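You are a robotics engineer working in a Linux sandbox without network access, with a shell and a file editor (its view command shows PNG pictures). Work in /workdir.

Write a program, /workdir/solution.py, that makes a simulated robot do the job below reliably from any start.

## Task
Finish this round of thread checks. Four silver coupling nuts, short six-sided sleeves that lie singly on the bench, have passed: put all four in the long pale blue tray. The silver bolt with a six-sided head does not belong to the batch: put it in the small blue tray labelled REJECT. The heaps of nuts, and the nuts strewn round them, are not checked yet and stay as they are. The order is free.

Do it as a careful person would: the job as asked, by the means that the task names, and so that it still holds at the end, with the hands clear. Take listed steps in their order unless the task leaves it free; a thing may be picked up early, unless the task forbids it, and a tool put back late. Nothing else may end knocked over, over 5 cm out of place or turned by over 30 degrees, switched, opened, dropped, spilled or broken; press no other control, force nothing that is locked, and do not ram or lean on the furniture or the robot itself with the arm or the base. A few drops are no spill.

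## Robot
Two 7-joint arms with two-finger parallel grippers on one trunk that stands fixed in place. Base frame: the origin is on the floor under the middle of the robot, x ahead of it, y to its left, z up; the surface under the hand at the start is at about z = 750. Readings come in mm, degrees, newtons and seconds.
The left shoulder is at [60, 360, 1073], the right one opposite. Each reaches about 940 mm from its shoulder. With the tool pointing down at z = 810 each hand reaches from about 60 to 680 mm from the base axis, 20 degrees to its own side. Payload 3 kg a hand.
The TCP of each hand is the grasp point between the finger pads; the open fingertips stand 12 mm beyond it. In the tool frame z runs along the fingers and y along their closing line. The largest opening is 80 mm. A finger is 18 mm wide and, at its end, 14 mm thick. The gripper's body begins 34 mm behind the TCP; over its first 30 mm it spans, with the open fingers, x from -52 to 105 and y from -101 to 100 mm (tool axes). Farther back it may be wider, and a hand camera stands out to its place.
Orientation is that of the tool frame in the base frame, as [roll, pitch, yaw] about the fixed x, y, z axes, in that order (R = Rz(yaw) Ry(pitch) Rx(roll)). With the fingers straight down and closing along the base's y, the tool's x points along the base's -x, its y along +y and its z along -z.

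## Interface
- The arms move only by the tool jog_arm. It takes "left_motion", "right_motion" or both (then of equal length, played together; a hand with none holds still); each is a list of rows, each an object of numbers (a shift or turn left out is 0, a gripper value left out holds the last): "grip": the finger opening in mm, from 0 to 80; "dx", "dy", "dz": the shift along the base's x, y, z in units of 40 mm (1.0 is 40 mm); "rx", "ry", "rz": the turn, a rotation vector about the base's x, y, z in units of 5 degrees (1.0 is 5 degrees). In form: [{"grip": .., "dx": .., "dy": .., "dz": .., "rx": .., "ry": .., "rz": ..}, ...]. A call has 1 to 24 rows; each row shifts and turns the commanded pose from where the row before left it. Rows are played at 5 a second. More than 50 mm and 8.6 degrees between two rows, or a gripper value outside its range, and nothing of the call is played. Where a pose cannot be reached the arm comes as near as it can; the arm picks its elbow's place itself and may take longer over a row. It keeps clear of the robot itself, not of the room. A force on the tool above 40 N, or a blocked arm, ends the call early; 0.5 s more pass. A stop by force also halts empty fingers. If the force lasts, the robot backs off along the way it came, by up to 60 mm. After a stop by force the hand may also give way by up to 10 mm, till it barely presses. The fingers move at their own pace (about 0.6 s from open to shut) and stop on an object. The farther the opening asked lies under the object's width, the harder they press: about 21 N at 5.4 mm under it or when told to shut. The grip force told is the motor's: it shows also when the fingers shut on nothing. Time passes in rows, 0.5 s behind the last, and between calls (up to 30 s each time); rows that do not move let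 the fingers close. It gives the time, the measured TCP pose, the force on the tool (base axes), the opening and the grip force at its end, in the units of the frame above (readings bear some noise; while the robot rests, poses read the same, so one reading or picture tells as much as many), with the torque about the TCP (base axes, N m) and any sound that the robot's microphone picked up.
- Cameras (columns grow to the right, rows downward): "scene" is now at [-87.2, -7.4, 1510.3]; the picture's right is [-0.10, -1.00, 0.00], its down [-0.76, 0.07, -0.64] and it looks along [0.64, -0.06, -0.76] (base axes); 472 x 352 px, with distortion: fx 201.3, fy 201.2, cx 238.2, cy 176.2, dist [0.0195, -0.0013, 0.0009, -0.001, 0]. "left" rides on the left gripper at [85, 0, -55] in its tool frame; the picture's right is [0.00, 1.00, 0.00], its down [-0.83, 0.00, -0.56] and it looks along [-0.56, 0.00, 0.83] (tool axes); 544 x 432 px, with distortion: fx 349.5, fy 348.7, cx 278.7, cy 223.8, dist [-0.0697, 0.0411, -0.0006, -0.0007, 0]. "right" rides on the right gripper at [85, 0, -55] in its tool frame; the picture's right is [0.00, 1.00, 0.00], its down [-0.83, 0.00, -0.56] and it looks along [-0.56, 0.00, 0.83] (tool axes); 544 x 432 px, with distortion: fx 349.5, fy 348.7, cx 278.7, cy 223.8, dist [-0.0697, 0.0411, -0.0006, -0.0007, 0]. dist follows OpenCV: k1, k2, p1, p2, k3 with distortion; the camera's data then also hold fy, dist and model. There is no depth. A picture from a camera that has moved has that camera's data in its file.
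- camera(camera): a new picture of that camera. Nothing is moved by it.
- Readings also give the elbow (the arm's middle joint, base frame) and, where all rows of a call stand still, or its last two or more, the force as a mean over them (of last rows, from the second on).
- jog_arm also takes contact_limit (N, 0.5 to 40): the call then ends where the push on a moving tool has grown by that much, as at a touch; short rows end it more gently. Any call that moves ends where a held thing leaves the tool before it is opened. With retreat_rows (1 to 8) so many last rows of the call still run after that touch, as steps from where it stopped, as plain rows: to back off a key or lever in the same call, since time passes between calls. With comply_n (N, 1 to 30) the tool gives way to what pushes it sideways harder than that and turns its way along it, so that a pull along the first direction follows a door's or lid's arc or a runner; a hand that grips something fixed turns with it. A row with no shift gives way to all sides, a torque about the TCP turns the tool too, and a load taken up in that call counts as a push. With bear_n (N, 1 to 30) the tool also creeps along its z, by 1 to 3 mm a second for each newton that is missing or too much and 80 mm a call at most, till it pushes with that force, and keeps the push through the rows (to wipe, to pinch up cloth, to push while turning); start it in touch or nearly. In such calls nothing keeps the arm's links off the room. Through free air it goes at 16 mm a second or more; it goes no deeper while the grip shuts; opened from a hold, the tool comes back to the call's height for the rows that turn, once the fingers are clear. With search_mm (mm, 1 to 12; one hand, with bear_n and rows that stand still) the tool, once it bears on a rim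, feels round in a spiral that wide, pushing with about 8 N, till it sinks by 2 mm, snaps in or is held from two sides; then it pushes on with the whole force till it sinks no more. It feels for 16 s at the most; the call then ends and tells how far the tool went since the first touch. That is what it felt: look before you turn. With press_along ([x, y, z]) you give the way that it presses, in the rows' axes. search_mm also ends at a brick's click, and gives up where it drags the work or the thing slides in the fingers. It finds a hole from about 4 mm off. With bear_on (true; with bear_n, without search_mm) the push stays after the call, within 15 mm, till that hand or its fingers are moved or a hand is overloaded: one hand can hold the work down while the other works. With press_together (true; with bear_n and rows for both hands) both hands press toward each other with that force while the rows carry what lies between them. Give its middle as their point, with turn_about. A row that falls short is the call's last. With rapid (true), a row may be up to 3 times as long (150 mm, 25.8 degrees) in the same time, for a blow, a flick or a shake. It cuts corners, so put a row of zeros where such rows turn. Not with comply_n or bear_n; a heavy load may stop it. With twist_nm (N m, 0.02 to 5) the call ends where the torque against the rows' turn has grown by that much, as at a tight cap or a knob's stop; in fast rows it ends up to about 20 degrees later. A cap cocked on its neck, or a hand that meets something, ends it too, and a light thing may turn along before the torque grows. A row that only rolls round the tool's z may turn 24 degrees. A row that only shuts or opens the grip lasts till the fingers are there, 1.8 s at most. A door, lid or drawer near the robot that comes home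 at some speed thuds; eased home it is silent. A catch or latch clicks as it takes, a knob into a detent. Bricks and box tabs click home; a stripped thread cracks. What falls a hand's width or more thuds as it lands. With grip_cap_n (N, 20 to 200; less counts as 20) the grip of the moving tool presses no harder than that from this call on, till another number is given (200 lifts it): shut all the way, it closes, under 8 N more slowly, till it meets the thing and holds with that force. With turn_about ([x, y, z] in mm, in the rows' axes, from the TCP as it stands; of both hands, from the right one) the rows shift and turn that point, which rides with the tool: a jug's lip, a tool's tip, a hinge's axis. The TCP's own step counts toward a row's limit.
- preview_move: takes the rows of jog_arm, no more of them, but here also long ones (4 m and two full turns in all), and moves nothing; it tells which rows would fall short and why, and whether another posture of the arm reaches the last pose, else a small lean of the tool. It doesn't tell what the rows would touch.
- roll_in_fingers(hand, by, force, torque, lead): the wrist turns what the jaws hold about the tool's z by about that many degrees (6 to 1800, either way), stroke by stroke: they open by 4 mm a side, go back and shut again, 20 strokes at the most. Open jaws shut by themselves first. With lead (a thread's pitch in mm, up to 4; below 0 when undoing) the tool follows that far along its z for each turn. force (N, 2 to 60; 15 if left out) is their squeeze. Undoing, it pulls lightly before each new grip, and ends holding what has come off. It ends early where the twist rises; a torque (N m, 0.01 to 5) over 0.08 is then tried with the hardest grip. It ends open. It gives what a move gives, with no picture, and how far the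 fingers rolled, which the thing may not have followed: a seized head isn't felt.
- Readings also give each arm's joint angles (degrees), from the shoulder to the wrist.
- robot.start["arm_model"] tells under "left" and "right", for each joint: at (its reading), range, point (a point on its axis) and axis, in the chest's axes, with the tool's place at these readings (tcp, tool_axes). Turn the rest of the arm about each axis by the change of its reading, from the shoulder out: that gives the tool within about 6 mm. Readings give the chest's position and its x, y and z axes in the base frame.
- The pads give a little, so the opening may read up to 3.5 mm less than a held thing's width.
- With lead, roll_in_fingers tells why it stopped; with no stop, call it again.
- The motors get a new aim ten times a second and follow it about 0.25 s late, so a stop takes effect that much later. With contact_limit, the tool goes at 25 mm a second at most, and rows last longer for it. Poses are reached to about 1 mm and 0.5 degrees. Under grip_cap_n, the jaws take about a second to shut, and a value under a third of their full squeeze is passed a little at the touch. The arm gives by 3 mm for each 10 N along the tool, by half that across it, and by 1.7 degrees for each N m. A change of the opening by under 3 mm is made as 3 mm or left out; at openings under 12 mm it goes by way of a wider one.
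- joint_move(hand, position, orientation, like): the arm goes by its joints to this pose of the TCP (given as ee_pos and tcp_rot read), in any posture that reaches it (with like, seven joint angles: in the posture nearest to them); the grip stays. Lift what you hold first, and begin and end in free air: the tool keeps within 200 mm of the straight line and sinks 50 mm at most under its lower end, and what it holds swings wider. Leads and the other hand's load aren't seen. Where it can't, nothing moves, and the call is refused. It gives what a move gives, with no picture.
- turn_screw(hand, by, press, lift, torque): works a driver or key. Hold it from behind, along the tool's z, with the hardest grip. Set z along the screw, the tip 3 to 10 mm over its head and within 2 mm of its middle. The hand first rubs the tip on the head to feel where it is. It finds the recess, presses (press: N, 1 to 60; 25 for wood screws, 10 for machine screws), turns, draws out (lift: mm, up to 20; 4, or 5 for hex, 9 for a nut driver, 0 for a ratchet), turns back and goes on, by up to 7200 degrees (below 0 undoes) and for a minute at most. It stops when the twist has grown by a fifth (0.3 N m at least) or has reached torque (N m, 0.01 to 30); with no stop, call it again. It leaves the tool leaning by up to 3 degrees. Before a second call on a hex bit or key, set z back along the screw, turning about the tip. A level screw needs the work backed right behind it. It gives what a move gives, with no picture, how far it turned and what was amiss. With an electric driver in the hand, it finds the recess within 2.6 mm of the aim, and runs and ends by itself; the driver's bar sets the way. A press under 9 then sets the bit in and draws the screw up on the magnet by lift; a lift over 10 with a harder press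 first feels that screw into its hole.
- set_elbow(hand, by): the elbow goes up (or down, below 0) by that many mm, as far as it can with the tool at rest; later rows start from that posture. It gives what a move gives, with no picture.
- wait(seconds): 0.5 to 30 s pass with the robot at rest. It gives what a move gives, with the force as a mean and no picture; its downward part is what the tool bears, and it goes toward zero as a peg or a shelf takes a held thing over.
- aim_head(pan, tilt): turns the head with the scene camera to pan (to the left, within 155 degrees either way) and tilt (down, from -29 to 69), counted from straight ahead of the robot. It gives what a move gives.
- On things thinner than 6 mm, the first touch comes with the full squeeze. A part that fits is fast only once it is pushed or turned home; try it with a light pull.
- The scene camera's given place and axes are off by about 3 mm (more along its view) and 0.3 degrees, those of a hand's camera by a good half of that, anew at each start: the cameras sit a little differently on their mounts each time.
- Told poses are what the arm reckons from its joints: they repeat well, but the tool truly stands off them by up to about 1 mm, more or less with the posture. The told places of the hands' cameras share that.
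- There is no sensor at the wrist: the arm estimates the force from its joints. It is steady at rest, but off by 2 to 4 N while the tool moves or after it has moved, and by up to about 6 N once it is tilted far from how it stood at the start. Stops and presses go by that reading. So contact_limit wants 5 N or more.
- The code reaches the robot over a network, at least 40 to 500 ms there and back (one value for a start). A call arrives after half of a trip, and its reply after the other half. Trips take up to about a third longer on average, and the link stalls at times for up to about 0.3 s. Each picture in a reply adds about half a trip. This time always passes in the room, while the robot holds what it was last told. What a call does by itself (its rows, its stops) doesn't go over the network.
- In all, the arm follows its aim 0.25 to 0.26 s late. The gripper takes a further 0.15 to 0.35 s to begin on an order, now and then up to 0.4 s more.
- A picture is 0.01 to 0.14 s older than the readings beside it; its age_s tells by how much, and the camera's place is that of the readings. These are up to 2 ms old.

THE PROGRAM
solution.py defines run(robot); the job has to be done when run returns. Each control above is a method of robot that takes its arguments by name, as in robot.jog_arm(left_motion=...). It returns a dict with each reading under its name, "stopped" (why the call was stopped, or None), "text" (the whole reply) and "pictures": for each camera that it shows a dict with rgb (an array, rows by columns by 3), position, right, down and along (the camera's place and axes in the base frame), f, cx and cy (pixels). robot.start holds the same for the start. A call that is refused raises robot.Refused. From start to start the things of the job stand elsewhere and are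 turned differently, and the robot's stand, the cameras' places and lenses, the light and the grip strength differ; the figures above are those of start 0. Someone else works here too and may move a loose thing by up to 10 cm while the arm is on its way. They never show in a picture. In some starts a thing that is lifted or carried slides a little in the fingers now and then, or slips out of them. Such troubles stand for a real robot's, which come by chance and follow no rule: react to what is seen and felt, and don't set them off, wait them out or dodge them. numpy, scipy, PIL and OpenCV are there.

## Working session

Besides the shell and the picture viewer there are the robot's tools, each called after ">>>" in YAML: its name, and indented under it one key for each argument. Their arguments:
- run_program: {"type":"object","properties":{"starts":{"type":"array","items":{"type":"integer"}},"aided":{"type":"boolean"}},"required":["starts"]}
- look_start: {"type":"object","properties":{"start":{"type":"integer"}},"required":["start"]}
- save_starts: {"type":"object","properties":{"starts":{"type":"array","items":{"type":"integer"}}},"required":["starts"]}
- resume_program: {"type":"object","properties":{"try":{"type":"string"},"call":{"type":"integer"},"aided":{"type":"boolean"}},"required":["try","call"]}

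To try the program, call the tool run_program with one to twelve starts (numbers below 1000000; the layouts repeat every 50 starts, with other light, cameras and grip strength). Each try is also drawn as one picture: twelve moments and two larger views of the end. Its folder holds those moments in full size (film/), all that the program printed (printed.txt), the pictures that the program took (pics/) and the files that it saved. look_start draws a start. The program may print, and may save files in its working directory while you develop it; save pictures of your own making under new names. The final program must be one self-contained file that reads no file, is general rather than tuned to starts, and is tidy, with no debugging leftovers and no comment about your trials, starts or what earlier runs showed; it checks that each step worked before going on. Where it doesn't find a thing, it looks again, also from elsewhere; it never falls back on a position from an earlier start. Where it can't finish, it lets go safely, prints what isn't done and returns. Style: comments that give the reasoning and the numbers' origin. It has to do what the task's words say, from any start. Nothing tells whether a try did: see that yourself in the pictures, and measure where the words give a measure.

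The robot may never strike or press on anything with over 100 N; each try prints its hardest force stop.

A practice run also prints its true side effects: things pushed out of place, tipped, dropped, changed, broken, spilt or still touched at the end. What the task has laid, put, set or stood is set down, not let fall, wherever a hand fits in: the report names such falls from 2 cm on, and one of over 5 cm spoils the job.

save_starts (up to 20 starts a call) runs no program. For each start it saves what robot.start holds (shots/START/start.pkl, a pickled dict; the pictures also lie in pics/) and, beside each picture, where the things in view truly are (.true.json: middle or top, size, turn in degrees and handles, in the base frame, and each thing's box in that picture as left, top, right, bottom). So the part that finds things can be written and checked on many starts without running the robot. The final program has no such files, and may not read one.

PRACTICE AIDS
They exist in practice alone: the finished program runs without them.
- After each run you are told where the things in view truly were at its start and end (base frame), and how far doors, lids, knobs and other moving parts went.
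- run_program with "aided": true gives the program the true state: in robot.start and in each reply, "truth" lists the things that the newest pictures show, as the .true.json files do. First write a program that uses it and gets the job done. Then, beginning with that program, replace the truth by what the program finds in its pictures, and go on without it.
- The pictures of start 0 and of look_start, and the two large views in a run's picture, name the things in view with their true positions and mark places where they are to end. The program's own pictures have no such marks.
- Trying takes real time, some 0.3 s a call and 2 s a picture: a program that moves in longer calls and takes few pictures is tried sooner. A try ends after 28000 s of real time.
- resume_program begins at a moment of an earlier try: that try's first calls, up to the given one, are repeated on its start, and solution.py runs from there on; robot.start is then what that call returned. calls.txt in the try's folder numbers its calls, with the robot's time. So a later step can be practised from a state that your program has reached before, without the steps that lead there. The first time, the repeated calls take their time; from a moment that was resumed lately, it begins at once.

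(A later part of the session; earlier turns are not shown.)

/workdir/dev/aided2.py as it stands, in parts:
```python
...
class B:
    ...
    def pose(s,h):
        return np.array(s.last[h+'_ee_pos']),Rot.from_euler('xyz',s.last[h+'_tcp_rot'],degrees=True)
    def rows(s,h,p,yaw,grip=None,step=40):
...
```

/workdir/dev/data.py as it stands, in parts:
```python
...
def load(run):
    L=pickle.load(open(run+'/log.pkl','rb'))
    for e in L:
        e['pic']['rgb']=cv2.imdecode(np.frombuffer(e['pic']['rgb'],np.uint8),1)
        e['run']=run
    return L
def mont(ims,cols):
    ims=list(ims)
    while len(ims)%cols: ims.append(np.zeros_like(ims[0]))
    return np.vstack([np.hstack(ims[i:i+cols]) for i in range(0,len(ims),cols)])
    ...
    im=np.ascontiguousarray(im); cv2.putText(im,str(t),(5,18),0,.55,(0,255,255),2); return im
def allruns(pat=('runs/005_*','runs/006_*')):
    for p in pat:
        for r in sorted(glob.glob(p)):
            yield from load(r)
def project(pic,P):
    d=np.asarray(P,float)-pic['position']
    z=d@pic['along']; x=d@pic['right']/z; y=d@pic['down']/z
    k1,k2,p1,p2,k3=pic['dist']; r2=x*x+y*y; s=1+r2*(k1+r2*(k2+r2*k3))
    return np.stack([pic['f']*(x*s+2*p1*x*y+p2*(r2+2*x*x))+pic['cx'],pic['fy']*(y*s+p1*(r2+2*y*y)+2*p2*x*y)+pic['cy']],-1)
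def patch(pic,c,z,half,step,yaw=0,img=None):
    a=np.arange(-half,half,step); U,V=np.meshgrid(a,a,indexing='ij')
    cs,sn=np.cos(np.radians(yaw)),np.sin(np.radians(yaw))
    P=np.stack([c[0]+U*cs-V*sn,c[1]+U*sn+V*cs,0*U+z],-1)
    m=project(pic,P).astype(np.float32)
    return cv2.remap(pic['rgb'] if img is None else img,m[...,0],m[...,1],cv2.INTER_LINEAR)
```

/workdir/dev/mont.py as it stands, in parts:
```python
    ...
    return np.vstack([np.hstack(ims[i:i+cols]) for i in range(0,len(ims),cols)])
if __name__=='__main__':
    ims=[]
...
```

View /workdir/dev/p.png

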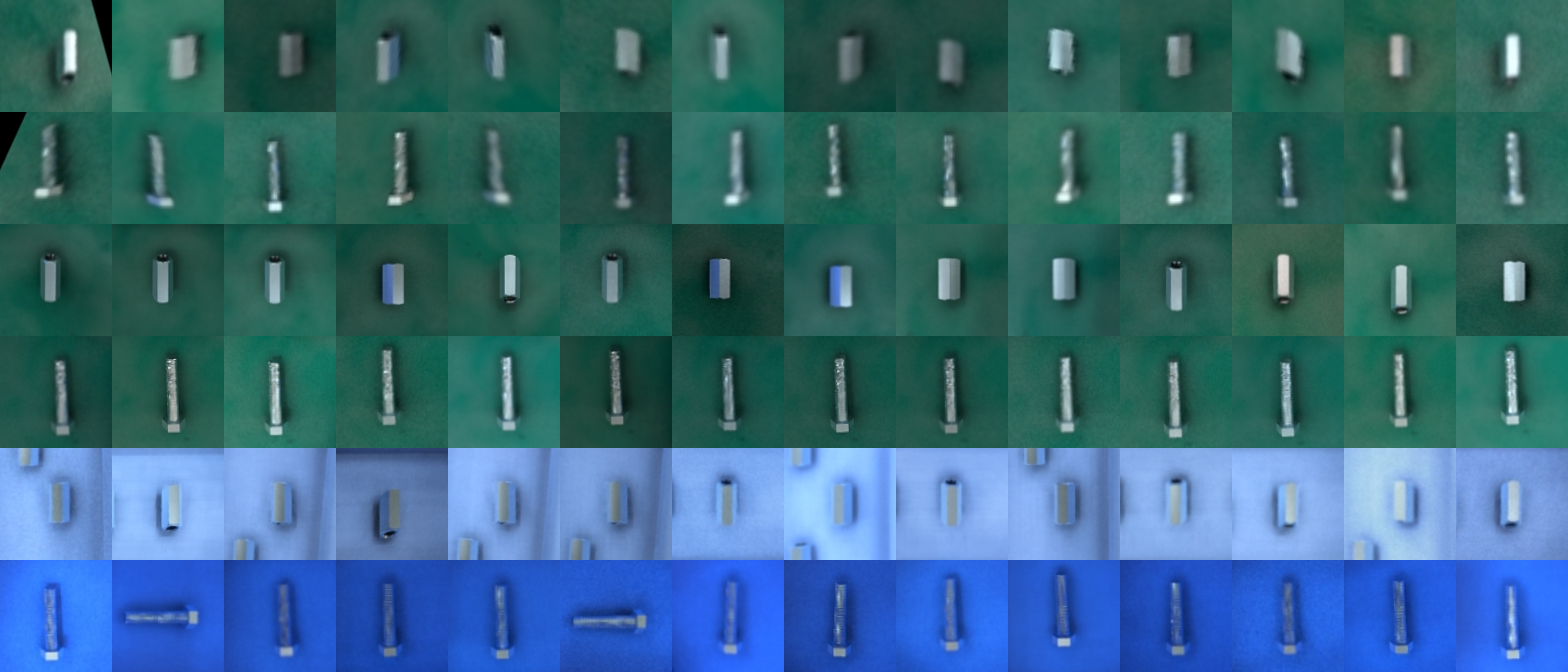

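```bash
cd /workdir && cat >> dev/data.py <<'E'
import json
def shots():
    for s in range(30):
        st=pickle.load(open(f'shots/{s}/start.pkl','rb'))
        for c in ('left','right'):
            T=json.load(open(f'shots/{s}/pics/000_{c}.true.json'))['things']
            yield dict(tag='start',cam=c,pic=st['pictures'][c],truth=T,run=f'shot{s}',state={k:v for k,v in st.items() if k.startswith(c)})
E
cat > dev/cols.py <<'E'
import sys,itertools; sys.path.insert(0,'dev')
from data import *
S={}
def samp(e,name,P):
    uv=project(e['pic'],P); d=(P-e['pic']['position'])@e['pic']['along']
    ok=(uv[:,0]>2)&(uv[:,0]<541)&(uv[:,1]>2)&(uv[:,1]<305)&(d>0)
    if ok.sum()<10: return
    uv=uv[ok].astype(int); S.setdefault(name,[]).append(e['b'][uv[:,1],uv[:,0]])
def box(t,a,b,z,n=12):
    U,V=np.meshgrid(np.linspace(-a,a,n),np.linspace(-b,b,n)); c,s=np.cos(np.radians(t['yaw'])),np.sin(np.radians(t['yaw']))
    return np.c_[t['centre'][0]+(U*c-V*s).ravel(),t['centre'][1]+(U*s+V*c).ravel(),np.full(n*n,z)]
for e in itertools.chain(allruns(),shots()):
    e['b']=cv2.GaussianBlur(e['pic']['rgb'].astype(np.float32),(0,0),1.5)
    for t in e['truth']:
        if t['name']=='pale blue tray':
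            samp(e,'pale',box(t,105,42,790))
            if e['tag'] in('survey','hover','start'): samp(e,'mat',box(dict(centre=[t['centre'][0]+70,t['centre'][1]+320],yaw=0),110,110,750,30))
        if t['name']=='reject tray': samp(e,'reject',box(t,48,58,795))
        if t['name']=='wide black foam block': samp(e,'foam',box(dict(t,centre=np.array(t['centre'])+[-40,-6,0]),95,25,780))
for k,L in S.items():
    print(k,len(L))
    for nm,f in (('(G-R)/G',lambda a:(a[:,1]-a[:,0])/(a[:,1]+10)),('(G-B)/G',lambda a:(a[:,1]-a[:,2])/(a[:,1]+10)),('(2G-R-B)/2G',lambda a:(2*a[:,1]-a[:,0]-a[:,2])/2/(a[:,1]+10)),('(B-R)/B',lambda a:(a[:,2]-a[:,0])/(a[:,2]+10)),('(B-G)/B',lambda a:(a[:,2]-a[:,1])/(a[:,2]+10)),('max',lambda a:a.max(1))):
        allv=f(np.vstack(L)); med=[np.median(f(a)) for a in L]
        print('   %-12s'%nm,np.round(np.percentile(allv,[.5,2,10,50,90,98,99.5]),2),'per-pic median',np.round([min(med),max(med)],2))
E
python3 dev/cols.py
```

```text
mat 210
   (G-R)/G      [0.14 0.31 0.44 0.55 0.69 0.76 0.8 ] per-pic median [0.41 0.62]
   (G-B)/G      [-0.04  0.05  0.09  0.14  0.17  0.19  0.2 ] per-pic median [0.07 0.19]
   (2G-R-B)/2G  [0.05 0.19 0.28 0.34 0.42 0.46 0.48] per-pic median [0.26 0.39]
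   (B-R)/B      [0.15 0.24 0.36 0.48 0.64 0.72 0.77] per-pic median [0.27 0.58]
   (B-G)/B      [-0.25 -0.23 -0.21 -0.16 -0.1  -0.05  0.03] per-pic median [-0.24 -0.08]
   max          [ 56.4   62.69  71.74  89.46 106.68 123.77 156.44] per-pic median [ 61.34 124.92]
pale 204
   (G-R)/G      [0.1  0.12 0.18 0.24 0.29 0.31 0.32] per-pic median [0.1 0.3]
   (G-B)/G      [-0.72 -0.66 -0.57 -0.41 -0.24 -0.13 -0.08] per-pic median [-0.53 -0.21]
   (2G-R-B)/2G  [-0.21 -0.18 -0.15 -0.09 -0.02  0.02  0.04] per-pic median [-0.12 -0.  ]
   (B-R)/B      [0.19 0.26 0.34 0.46 0.54 0.58 0.6 ] per-pic median [0.28 0.54]
   (B-G)/B      [0.07 0.12 0.19 0.29 0.36 0.4  0.42] per-pic median [0.17 0.35]
   max          [112.25 131.74 167.87 223.17 253.96 254.78 254.89] per-pic median [137.27 254.49]
reject 100
   (G-R)/G      [0.   0.04 0.43 0.54 0.61 0.65 0.67] per-pic median [0.48 0.59]
   (G-B)/G      [-1.77 -1.67 -1.53 -1.28 -1.08 -0.23 -0.13] per-pic median [-1.45 -1.08]
   (2G-R-B)/2G  [-0.58 -0.53 -0.47 -0.38 -0.28 -0.1  -0.05] per-pic median [-0.45 -0.27]
   (B-R)/B      [0.13 0.22 0.74 0.8  0.84 0.86 0.87] per-pic median [0.77 0.82]
   (B-G)/B      [0.11 0.18 0.52 0.56 0.6  0.63 0.64] per-pic median [0.52 0.59]
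   max          [ 92.66 112.59 142.23 190.25 236.27 254.13 254.67] per-pic median [123.32 253.67]
foam 55
   (G-R)/G      [-0.13 -0.11 -0.02  0.02  0.05  0.07  0.08] per-pic median [-0.12  0.07]
   (G-B)/G      [-0.05 -0.05 -0.02  0.    0.04  0.06  0.07] per-pic median [-0.05  0.07]
   (2G-R-B)/2G  [-0.03 -0.02 -0.    0.01  0.03  0.03  0.04] per-pic median [-0.03  0.03]
   (B-R)/B      [-0.21 -0.19 -0.07  0.01  0.07  0.1   0.11] per-pic median [-0.21  0.11]
   (B-G)/B      [-0.08 -0.07 -0.04 -0.    0.02  0.04  0.05] per-pic median [-0.07  0.05]
   max          [ 43.8   46.06  50.03  62.79  83.35 104.96 112.94] per-pic median [ 46.52 106.3 ]
```

```bash
cd /workdir && cat > dev/part1.py <<'E'
"""Puts the four loose coupling nuts in the pale blue tray and the bolt in the REJECT tray.

The hand cameras survey the bench from above. Each loose part is then looked at
from close by, gripped with the fingertips on the mat, carried low and set down by
touch. A step that fails leads to a new survey, so a part that has been moved or
has slipped is simply found again. Lengths are in mm and angles in degrees.
"""
from dataclasses import dataclass, replace

import cv2
import numpy as np
from scipy.spatial.transform import Rotation

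# ------------------------------------------------------------------ the workplace

BENCH_Z = 750.0     # as given; the fingers feel for the true height at every grip
TRAY_FLOOR = 4.0    # height of a tray's floor over the bench
RIM_WIDTH = 11.0
TALL_HEIGHT = 210.0  # the bagged foam blocks at the back, the tallest things on the bench
BAG_SLACK = 20.0     # a clear bag stands about this far out from the foam that shows

HIDDEN, OTHER, MAT, PALE, DEEP = range(5)  # what a pixel shows; the last two are blues


@dataclass(frozen=True)
class TrayKind:
    length: float
    width: float
    height: float
    slope: float      # how far the floor's edge lies inside the rim's outer edge
    colour: int
    slots: tuple = ()  # places for parts along the middle line, from right to left


# The three trays, as measured. The slots lie 43 apart: half a nut (10), the opened
# finger next to it (28.5 from its own slot) and 4.5 of air.
TRAYS = {
    "parts": TrayKind(359, 279, 50, 30, DEEP),
    "pale blue": TrayKind(241, 108, 40, 20, PALE, (-64.5, -21.5, 21.5, 64.5)),
    "REJECT": TrayKind(146, 126, 45, 27, DEEP, (0.0,)),
}


@dataclass(frozen=True)
class PartKind:
    length: float
    width: float       # at its widest
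    seen_length: tuple  # range of its bright streak in a picture, blur included
    side_grip: tuple   # range of openings when it is held by its sides
    tray: str
    count: int


# A nut is 9 across flats and 10.4 across corners; the bolt has a 6 mm shank and a
# head of 10 to 11.5. The pads give, so an opening reads up to 1.7 under these.
PARTS = {
    "bolt": PartKind(34, 11.5, (28.5, 44), (3.5, 12.5), "REJECT", 1),
    "nut": PartKind(20, 10.4, (15.5, 28.5), (7.0, 12.0), "pale blue", 4),
}
PART_HEIGHT = 9.0


def unit(heading):
    return np.array([np.cos(np.radians(heading)), np.sin(np.radians(heading))])


def fold(angle, middle=0.0):
    """The angle of the same line (so modulo 180) that lies nearest to `middle`."""
    return (angle - middle + 90.0) % 180.0 - 90.0 + middle


def distance(a, b):
    return float(np.hypot(a[0] - b[0], a[1] - b[1]))


@dataclass(eq=False)
class Thing:
    """Something on the bench with a rectangular outline."""
    kind: str
    centre: np.ndarray
    heading: float  # of its long side
    length: float
    width: float

    def axes(self):
        return np.array([unit(self.heading), unit(self.heading + 90)])

    def own(self, xy):
        """Bench points as (along, across) from its centre."""
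        return (np.asarray(xy) - self.centre) @ self.axes().T

    def covers(self, xy, grow=0.0):
        half = np.array([self.length, self.width]) / 2 + grow
        return (np.abs(self.own(xy)) <= half).all(axis=-1)

    def corners(self, grow=0.0):
        half = np.array([self.length, self.width]) / 2 + grow
        return self.centre + (half * [[1, 1], [-1, 1], [-1, -1], [1, -1]]) @ self.axes()

    def outline(self, height, grow=0.0):
        """Points round it, 4 mm apart, at that height over the bench."""
        corners = self.corners(grow)
        xy = np.vstack([np.linspace(a, b, int(distance(a, b) / 4) + 2)
                        for a, b in zip(corners, np.roll(corners, 1, axis=0))])
        return np.c_[xy, np.full(len(xy), BENCH_Z + height)]


# ------------------------------------------------------------------------ seeing

class Grid:
    """A bird's-eye raster: rows run along x, columns along y."""

    def __init__(self, low, high, step):
        self.low, self.step = np.array(low, float), step
        ticks = [np.arange(a, b, step, dtype=np.float32) for a, b in zip(low, high)]
        self.xy = np.stack(np.meshgrid(*ticks, indexing="ij"), axis=-1)

    @classmethod
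    def around(cls, centre, radius, step):
        return cls(np.array(centre[:2]) - radius, np.array(centre[:2]) + radius, step)

    @classmethod
    def bench(cls, step):
        """All of the bench that the hands can reach."""
        return cls((180, -700), (950, 720), step)

    def disc(self, diameter):
        cells = int(diameter / self.step) | 1
        return cv2.getStructuringElement(cv2.MORPH_ELLIPSE, (cells, cells))


def blobs(mask):
    """The connected pieces of a mask, each as (rows, columns)."""
    count, labels, stats, _ = cv2.connectedComponentsWithStats(mask.astype(np.uint8))
    for i in range(1, count):
        left, top, width, height = stats[i, :4]
        rows, columns = np.nonzero(labels[top:top + height, left:left + width] == i)
        yield rows + top, columns + left


def hull_of(shape, rows, columns):
    hull = cv2.convexHull(np.c_[columns, rows].astype(np.int32))
    return cv2.fillConvexPoly(np.zeros(shape, np.uint8), hull, 1) > 0


class View:
    """One picture of a hand camera, with each pixel classed by its colour."""

    def __init__(self, picture, fingers):
        self.camera = picture
        self.rgb = picture["rgb"].astype(np.float32)
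        red, green, blue = cv2.split(cv2.GaussianBlur(self.rgb, (0, 0), 1.2))
        # Ratios hold under any brightness. The green excess is over 0.19 on the mat and
        # under 0.04 on grey things; the blue excess is 0.12 to 0.42 on the pale tray and
        # 0.5 to 0.65 on the others. The 10 keeps the grain of black pixels out of both.
        green_excess = (green - (red + blue) / 2) / (green + 10)
        blue_excess = (blue - green) / (blue + 10)
        mat = green_excess > 0.12
        self.mat_level = float(np.median(green[mat])) if mat.any() else 80.0
        lit = blue > 1.1 * self.mat_level  # the shadow under a blue tray is blue too
        self.labels = np.full(mat.shape, OTHER, np.uint8)
        self.labels[mat] = MAT
        self.labels[lit & (blue_excess > 0.09) & (blue > 1.2 * red)] = PALE
        # What lies within a deep blue rim (a label, a heap of nuts) belongs to that tray.
        for rows, columns in blobs(lit & (blue_excess > 0.46)):
            if len(rows) > 300:
                self.labels[hull_of(mat.shape, rows, columns) & ~mat] = DEEP
        for corners in fingers:
            columns, rows = self.pixels(corners).T
            self.labels[hull_of(mat.shape, rows, columns)] = HIDDEN

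    def pixels(self, points):
        """Where base-frame points show, as (column, row), by OpenCV's lens model."""
        c = self.camera
        axes = np.array([c["right"], c["down"], c["along"]], np.float32)
        local = (points - c["position"]).astype(np.float32) @ axes.T
        depth = np.maximum(local[..., 2], 1.0)
        x, y = local[..., 0] / depth, local[..., 1] / depth
        k1, k2, p1, p2, k3 = (float(k) for k in c["dist"])
        r2 = np.minimum(x * x + y * y, 1.5)  # past the corners the polynomial may fold back
        radial = 1 + r2 * (k1 + r2 * (k2 + r2 * k3))
        cross = 2 * np.clip(x * y, -1, 1)
        u = x * radial + p1 * cross + p2 * (r2 + 2 * np.minimum(x * x, r2))
        v = y * radial + p2 * cross + p1 * (r2 + 2 * np.minimum(y * y, r2))
        return np.stack([c["f"] * u + c["cx"], c["fy"] * v + c["cy"]], axis=-1)

    def lay_flat(self, grid, height):
        """Colours and classes on the level plane at that height over the bench."""
        z = np.full(grid.xy.shape[:2] + (1,), BENCH_Z + height, np.float32)
        where = self.pixels(np.concatenate([grid.xy, z], axis=-1))
        where = np.clip(where, -50, 5000).astype(np.float32)
        rgb = cv2.remap(self.rgb, where, None, cv2.INTER_LINEAR,
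                        borderMode=cv2.BORDER_REPLICATE)
        return rgb, cv2.remap(self.labels, where, None, cv2.INTER_NEAREST)


def rise_over_ground(signal, grid):
    """By how much narrow things outshine their surroundings. A part shows up to 14 mm
    wide; the mat's mottles and its glare are wider than the disc and drop out."""
    smooth = cv2.GaussianBlur(signal, (0, 0), 0.9 / grid.step)
    return cv2.morphologyEx(smooth, cv2.MORPH_TOPHAT, grid.disc(17))


def measure(xy, step):
    """Cells as a Thing: their main axis and their extent along and across it."""
    centre = xy.mean(axis=0)
    (xx, xy_), (_, yy) = np.cov(xy.T)
    thing = Thing("other", centre, np.degrees(np.arctan2(2 * xy_, xx - yy)) / 2, 0, 0)
    along = thing.own(xy)[:, 0]
    length = float(np.ptp(along)) + step
    middle = centre + unit(thing.heading) * (along.min() + along.max()) / 2
    return Thing("other", middle, thing.heading, length, len(xy) * step ** 2 / length)


def streaks(rise, threshold, grid):
    """The bright streaks that the upper faces of metal parts make, named by length."""
    bright = cv2.morphologyEx((rise > threshold).astype(np.uint8), cv2.MORPH_CLOSE, grid.disc(3))
    for cells in blobs(bright):
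        values = rise[cells]
        # Cut at about half its own brightness, so that blur does not add to its size.
        core = values > max(threshold, 0.45 * np.percentile(values, 75))
        if not 30 < core.sum() * grid.step ** 2 < 1200:
            continue
        thing = measure(grid.xy[cells][core], grid.step)
        if 2.5 < thing.width < 14 and np.percentile(values, 75) > 1.5 * threshold:
            for name, kind in PARTS.items():
                if kind.seen_length[0] <= thing.length < kind.seen_length[1]:
                    thing.kind = name
        yield thing


def window(grid, thing, radius):
    """The slices of the grid round a thing."""
    middle = (thing.centre - grid.low) / grid.step
    return tuple(slice(max(0, int(m - radius / grid.step)), int(m + radius / grid.step))
                 for m in middle)


def find_on_mat(view, grid):
    """The nuts, bolts and other small things (the thread gauge) that lie on the mat."""
    rgb, labels = view.lay_flat(grid, PART_HEIGHT - 1.5)
    # The mat has least red and steel has all colours alike, so red gives most contrast.
    rise = rise_over_ground(rgb[..., 0], grid)
    threshold = 0.17 * view.mat_level
    rise[labels == HIDDEN] = 0

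    # The gauge's silver ends and its lettering could pass for parts. With its black
    # handle it is one piece of 89 mm, far longer than the bolt.
    solid = ((labels == OTHER) | (rise > threshold)) & (labels != DEEP)
    rods = [measure(grid.xy[cells], grid.step) for cells in blobs(solid)
            if 250 < len(cells[0]) * grid.step ** 2 < 2000]
    rods = [replace(rod, width=12) for rod in rods if 55 < rod.length < 120 and 5 < rod.width < 17]

    found = list(rods)
    for thing in streaks(rise, threshold, grid):
        near = window(grid, thing, 50)
        xy, seen = grid.xy[near], labels[near]
        ring = seen[thing.covers(xy, 11) & ~thing.covers(xy, 5)]
        whole = not (seen[thing.covers(xy, 4)] == HIDDEN).any()
        if (thing.kind in PARTS and whole and np.mean(ring == MAT) > 0.65
                and not any(rod.covers(thing.centre, 3) for rod in rods)):
            found.append(thing)
    return found


def find_in_tray(view, tray):
    """What lies on a tray's floor. Steel shows there by its lack of blue."""
    grid = Grid.around(tray.centre, 130, 0.7)
    rgb, labels = view.lay_flat(grid, TRAY_FLOOR + PART_HEIGHT - 2)
    floor = tray.covers(grid.xy, 4 - TRAYS[tray.kind].slope) & (labels != HIDDEN)
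    if not floor.any():
        return []
    rise = rise_over_ground(0.6 * rgb[..., 0] - rgb[..., 2], grid) * floor
    return list(streaks(rise, 0.075 * float(np.median(rgb[..., 2][floor])), grid))


def fit_tray(name, views, taken=(), last=None):
    """The place where a tray's outline, at the height of its rim, holds most of its
    colour and least of anything else, or None. Cells that no view shows count for
    nothing, so part of a tray will do when there is a `last` place to start from."""
    kind = TRAYS[name]
    grid = Grid.bench(4.0) if last is None else Grid.around(last.centre, 270, 2.5)
    labels = np.array([view.lay_flat(grid, kind.height)[1] for view in views])
    seen = (labels != HIDDEN).sum(axis=0)
    votes = ((2 * (labels == kind.colour).sum(axis=0) - seen) / np.maximum(seen, 1))
    for other in taken:
        votes[other.covers(grid.xy, 15) & (seen > 0)] = -1

    # The score is in parts of the tray's area. Where the views leave the place open,
    # a slight pull (1 % for 100 mm or for 45 degrees) keeps it at the last one.
    pull = 0 if last is None else 1e-4 * np.linalg.norm(grid.xy - last.centre, axis=-1)
    reach = np.ceil(np.hypot(kind.length, kind.width) / 2 / grid.step) * grid.step
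    stamp = Grid.around((0, 0), reach + grid.step, grid.step)
    best, best_score = None, -np.inf
    for heading in np.arange(0, 180, 2.0):
        tray = Thing(name, np.zeros(2), heading, kind.length, kind.width)
        inside = tray.covers(stamp.xy).astype(np.float32)
        score = cv2.filter2D(votes.astype(np.float32), -1, inside / inside.sum(),
                             borderType=cv2.BORDER_CONSTANT) - pull
        if last is not None:
            score -= 0.01 * abs(fold(heading - last.heading)) / 45
        if score.max() > best_score:
            best_score = score.max()
            best = replace(tray, centre=grid.xy[score >= best_score - 2e-4].mean(axis=0))
    inside = best.covers(grid.xy)
    shown = inside & (seen > 0)
    if shown.sum() < (0.6 if last is None else 0.15) * inside.sum():
        return None
    return best if np.mean(votes[shown] > 0) > 0.75 else None


def find_tall(views):
    """Points on the sides of whatever hides a large patch of the mat and is no tray."""
    grid = Grid.bench(5.0)
    labels = np.array([view.lay_flat(grid, 0)[1] for view in views])
    mat = cv2.morphologyEx((labels == MAT).any(axis=0).astype(np.uint8),
                           cv2.MORPH_OPEN, grid.disc(25))
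    if not mat.any():
        return np.zeros((0, 3))
    covered = (labels.max(axis=0) == OTHER) & hull_of(mat.shape, *np.nonzero(mat))
    tall = cv2.morphologyEx(covered.astype(np.uint8), cv2.MORPH_OPEN, grid.disc(55))
    tall = cv2.dilate(tall, grid.disc(2 * BAG_SLACK))
    edge = grid.xy[tall > cv2.erode(tall, grid.disc(15))]
    return np.vstack([np.c_[edge, np.full(len(edge), BENCH_Z + height)]
                      for height in np.arange(TALL_HEIGHT, 0, -35)])
E
cat > dev/evalv.py <<'E'
import sys,itertools,time,importlib; sys.path.insert(0,'dev')
from data import *
from part1 import *
def fingers(e):
    c=e['cam']; st=e['state']; R=Rotation.from_euler('xyz',st[c+'_tcp_rot'],degrees=True); w=st[c+'_width']/2
    out=[]
    for s in (1,-1):
        P=[(x,s*y,z) for x in (-12,12) for y,z in ((w-4,14),(w+18,14),(w-4,-30),(w+32,-30))]
        out.append(R.apply(P)+st[c+'_ee_pos'])
    return out
def mkview(e): return View(e['pic'],fingers(e))
BASE={'nut':[(380,-50,140),(520,0,0),(400,60,40),(500,120,100)],'bolt':[(363,179,0)]}
def layout(L):
    for e in L:
        for t in e['truth']:
            if t['name']=='pale blue tray': return np.round((np.array(t['centre'][:2])-(362,-315))/50)*50
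def true_parts(off): return [(k,np.array(p[:2])+off,p[2]) for k in BASE for p in BASE[k]]
if __name__=='__main__':
    groups=[load(r) for r in sorted(glob.glob('runs/005_*')+glob.glob('runs/006_*'))]
    sh=list(shots()); groups+=[sh[i:i+2] for i in range(0,60,2)]
    stat={}; bad=[]
    for L in groups:
        off=layout(L); TP=true_parts(off)
        for i,e in enumerate(L):
            if e['tag'] not in('survey','hover','start','final'): continue
            v=mkview(e); c=e['cam']; p=e['state'][c+'_ee_pos']
            g=Grid.around(p,170,.7) if e['tag']=='hover' else Grid.bench(1.)
            F=find_on_mat(v,g); got=set()
            for f in F:
                if f.kind=='other':
                    if distance(f.centre,off+(419,400))>30: bad.append(('rod',e,f))
                    else: stat.setdefault((e['tag'],'gauge'),[]).append([f.length,f.width,0,0,0])
                    continue
                if f.centre[1]<off[1]-315-180: continue
                j=min(range(5),key=lambda j:distance(TP[j][1],f.centre)); k,c0,h=TP[j]
                if distance(c0,f.centre)>14 or e['tag']=='final': bad.append(('FP',e,f)); continue
                got.add(j)
                if k!=f.kind: bad.append(('class',e,f))
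                d=Thing('',c0,h,0,0).own(f.centre)
                tag=e['tag'] if e['tag']!='hover' else ('hover' if distance(p,c0)<10 else 'aside')
                stat.setdefault((tag,k),[]).append([f.length,f.width,d[0],d[1],fold(f.heading-h)])
            for j,(k,c0,h) in enumerate(TP):
                uv=project(e['pic'],[*c0,755])
                listed=any(distance(t['centre'],c0)<3 for t in e['truth'])
                if j not in got and e['tag']!='final' and (listed or e['tag']!='hover') and 25<uv[0]<520 and 25<uv[1]<290 and (np.array([*c0,755])-e['pic']['position'])@e['pic']['along']>0:
                    bad.append(('miss',e,Thing(k,c0,h,0,0)))
    np.set_printoptions(suppress=True,precision=1,linewidth=150)
    for k in sorted(stat):
        a=np.array(stat[k]); print(k,len(a),'min',a.min(0),'med',np.median(a,0),'max',a.max(0))
    import collections; print(collections.Counter((b[0],b[1]['tag']) for b in bad))
    ims=[]
    for why,e,f in bad[:48]:
        im=patch(e['pic'],f.centre,757.5,45,.6)[:,:,::-1].copy()
        cv2.putText(im,f"{why} {f.kind} {e['tag'][:4]}",(2,12),0,.42,(0,255,255),1); cv2.putText(im,f"{e['run'][-9:]} {f.length:.0f}x{f.width:.0f}",(2,145),0,.42,(0,255,255),1); ims.append(im)
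    if ims: cv2.imwrite('dev/p.png',mont(ims,10))
E
time python3 dev/evalv.py
```

```text
('aside', 'nut') 57 min [ 15.8   3.1  -9.5  -5.2 -78. ] med [21.4 11.3 -0.2  0.2 -1.4] max [31.4 13.4  5.5 10.7  2.8]
('final', 'gauge') 18 min [91. 12.  0.  0.  0.] med [92. 12.  0.  0.  0.] max [94. 12.  0.  0.  0.]
('hover', 'bolt') 18 min [36.5  4.7 -2.9 -2.6  1.3] med [37.2  4.9  1.1 -0.2  2. ] max [37.9  5.2  3.5  2.5  2.3]
('hover', 'nut') 72 min [20.3  5.8 -4.  -3.7 -6. ] med [21.1  6.5 -0.6 -0.   0. ] max [22.1 10.1  4.8  3.6  4.5]
('start', 'bolt') 1 min [36.   5.3  0.5 -0.  -0.2] med [36.   5.3  0.5 -0.  -0.2] max [36.   5.3  0.5 -0.  -0.2]
('start', 'gauge') 9 min [60.1 12.   0.   0.   0. ] med [91. 12.  0.  0.  0.] max [92. 12.  0.  0.  0.]
('start', 'nut') 67 min [20.   5.8 -4.5 -6.2 -6.7] med [21.2  6.8 -0.3  0.2  0.4] max [22.9 10.6  3.5  5.3  6.3]
('survey', 'bolt') 45 min [35.1  4.6 -4.4 -5.2 -3.5] med [37.1  5.8  1.  -0.2  1.6] max [39.   7.   4.5  4.   7.9]
('survey', 'gauge') 36 min [59.2 12.   0.   0.   0. ] med [92. 12.  0.  0.  0.] max [94. 12.  0.  0.  0.]
('survey', 'nut') 192 min [ 20.1   5.5  -5.6  -5.3 -12.2] med [21.7  8.7 -0.1  0.1  0.3] max [26.1 11.9  4.4  7.4 13. ]
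Counter({('rod', 'survey'): 40, ('rod', 'hover'): 37, ('FP', 'start'): 35, ('FP', 'survey'): 33, ('rod', 'final'): 23, ('FP', 'final'): 23, ('FP', 'hover'): 20, ('miss', 'hover'): 12, ('rod', 'start'): 12, ('class', 'hover'): 5})
real	0m31.884s
user	0m31.026s
sys	0m3.209s
```

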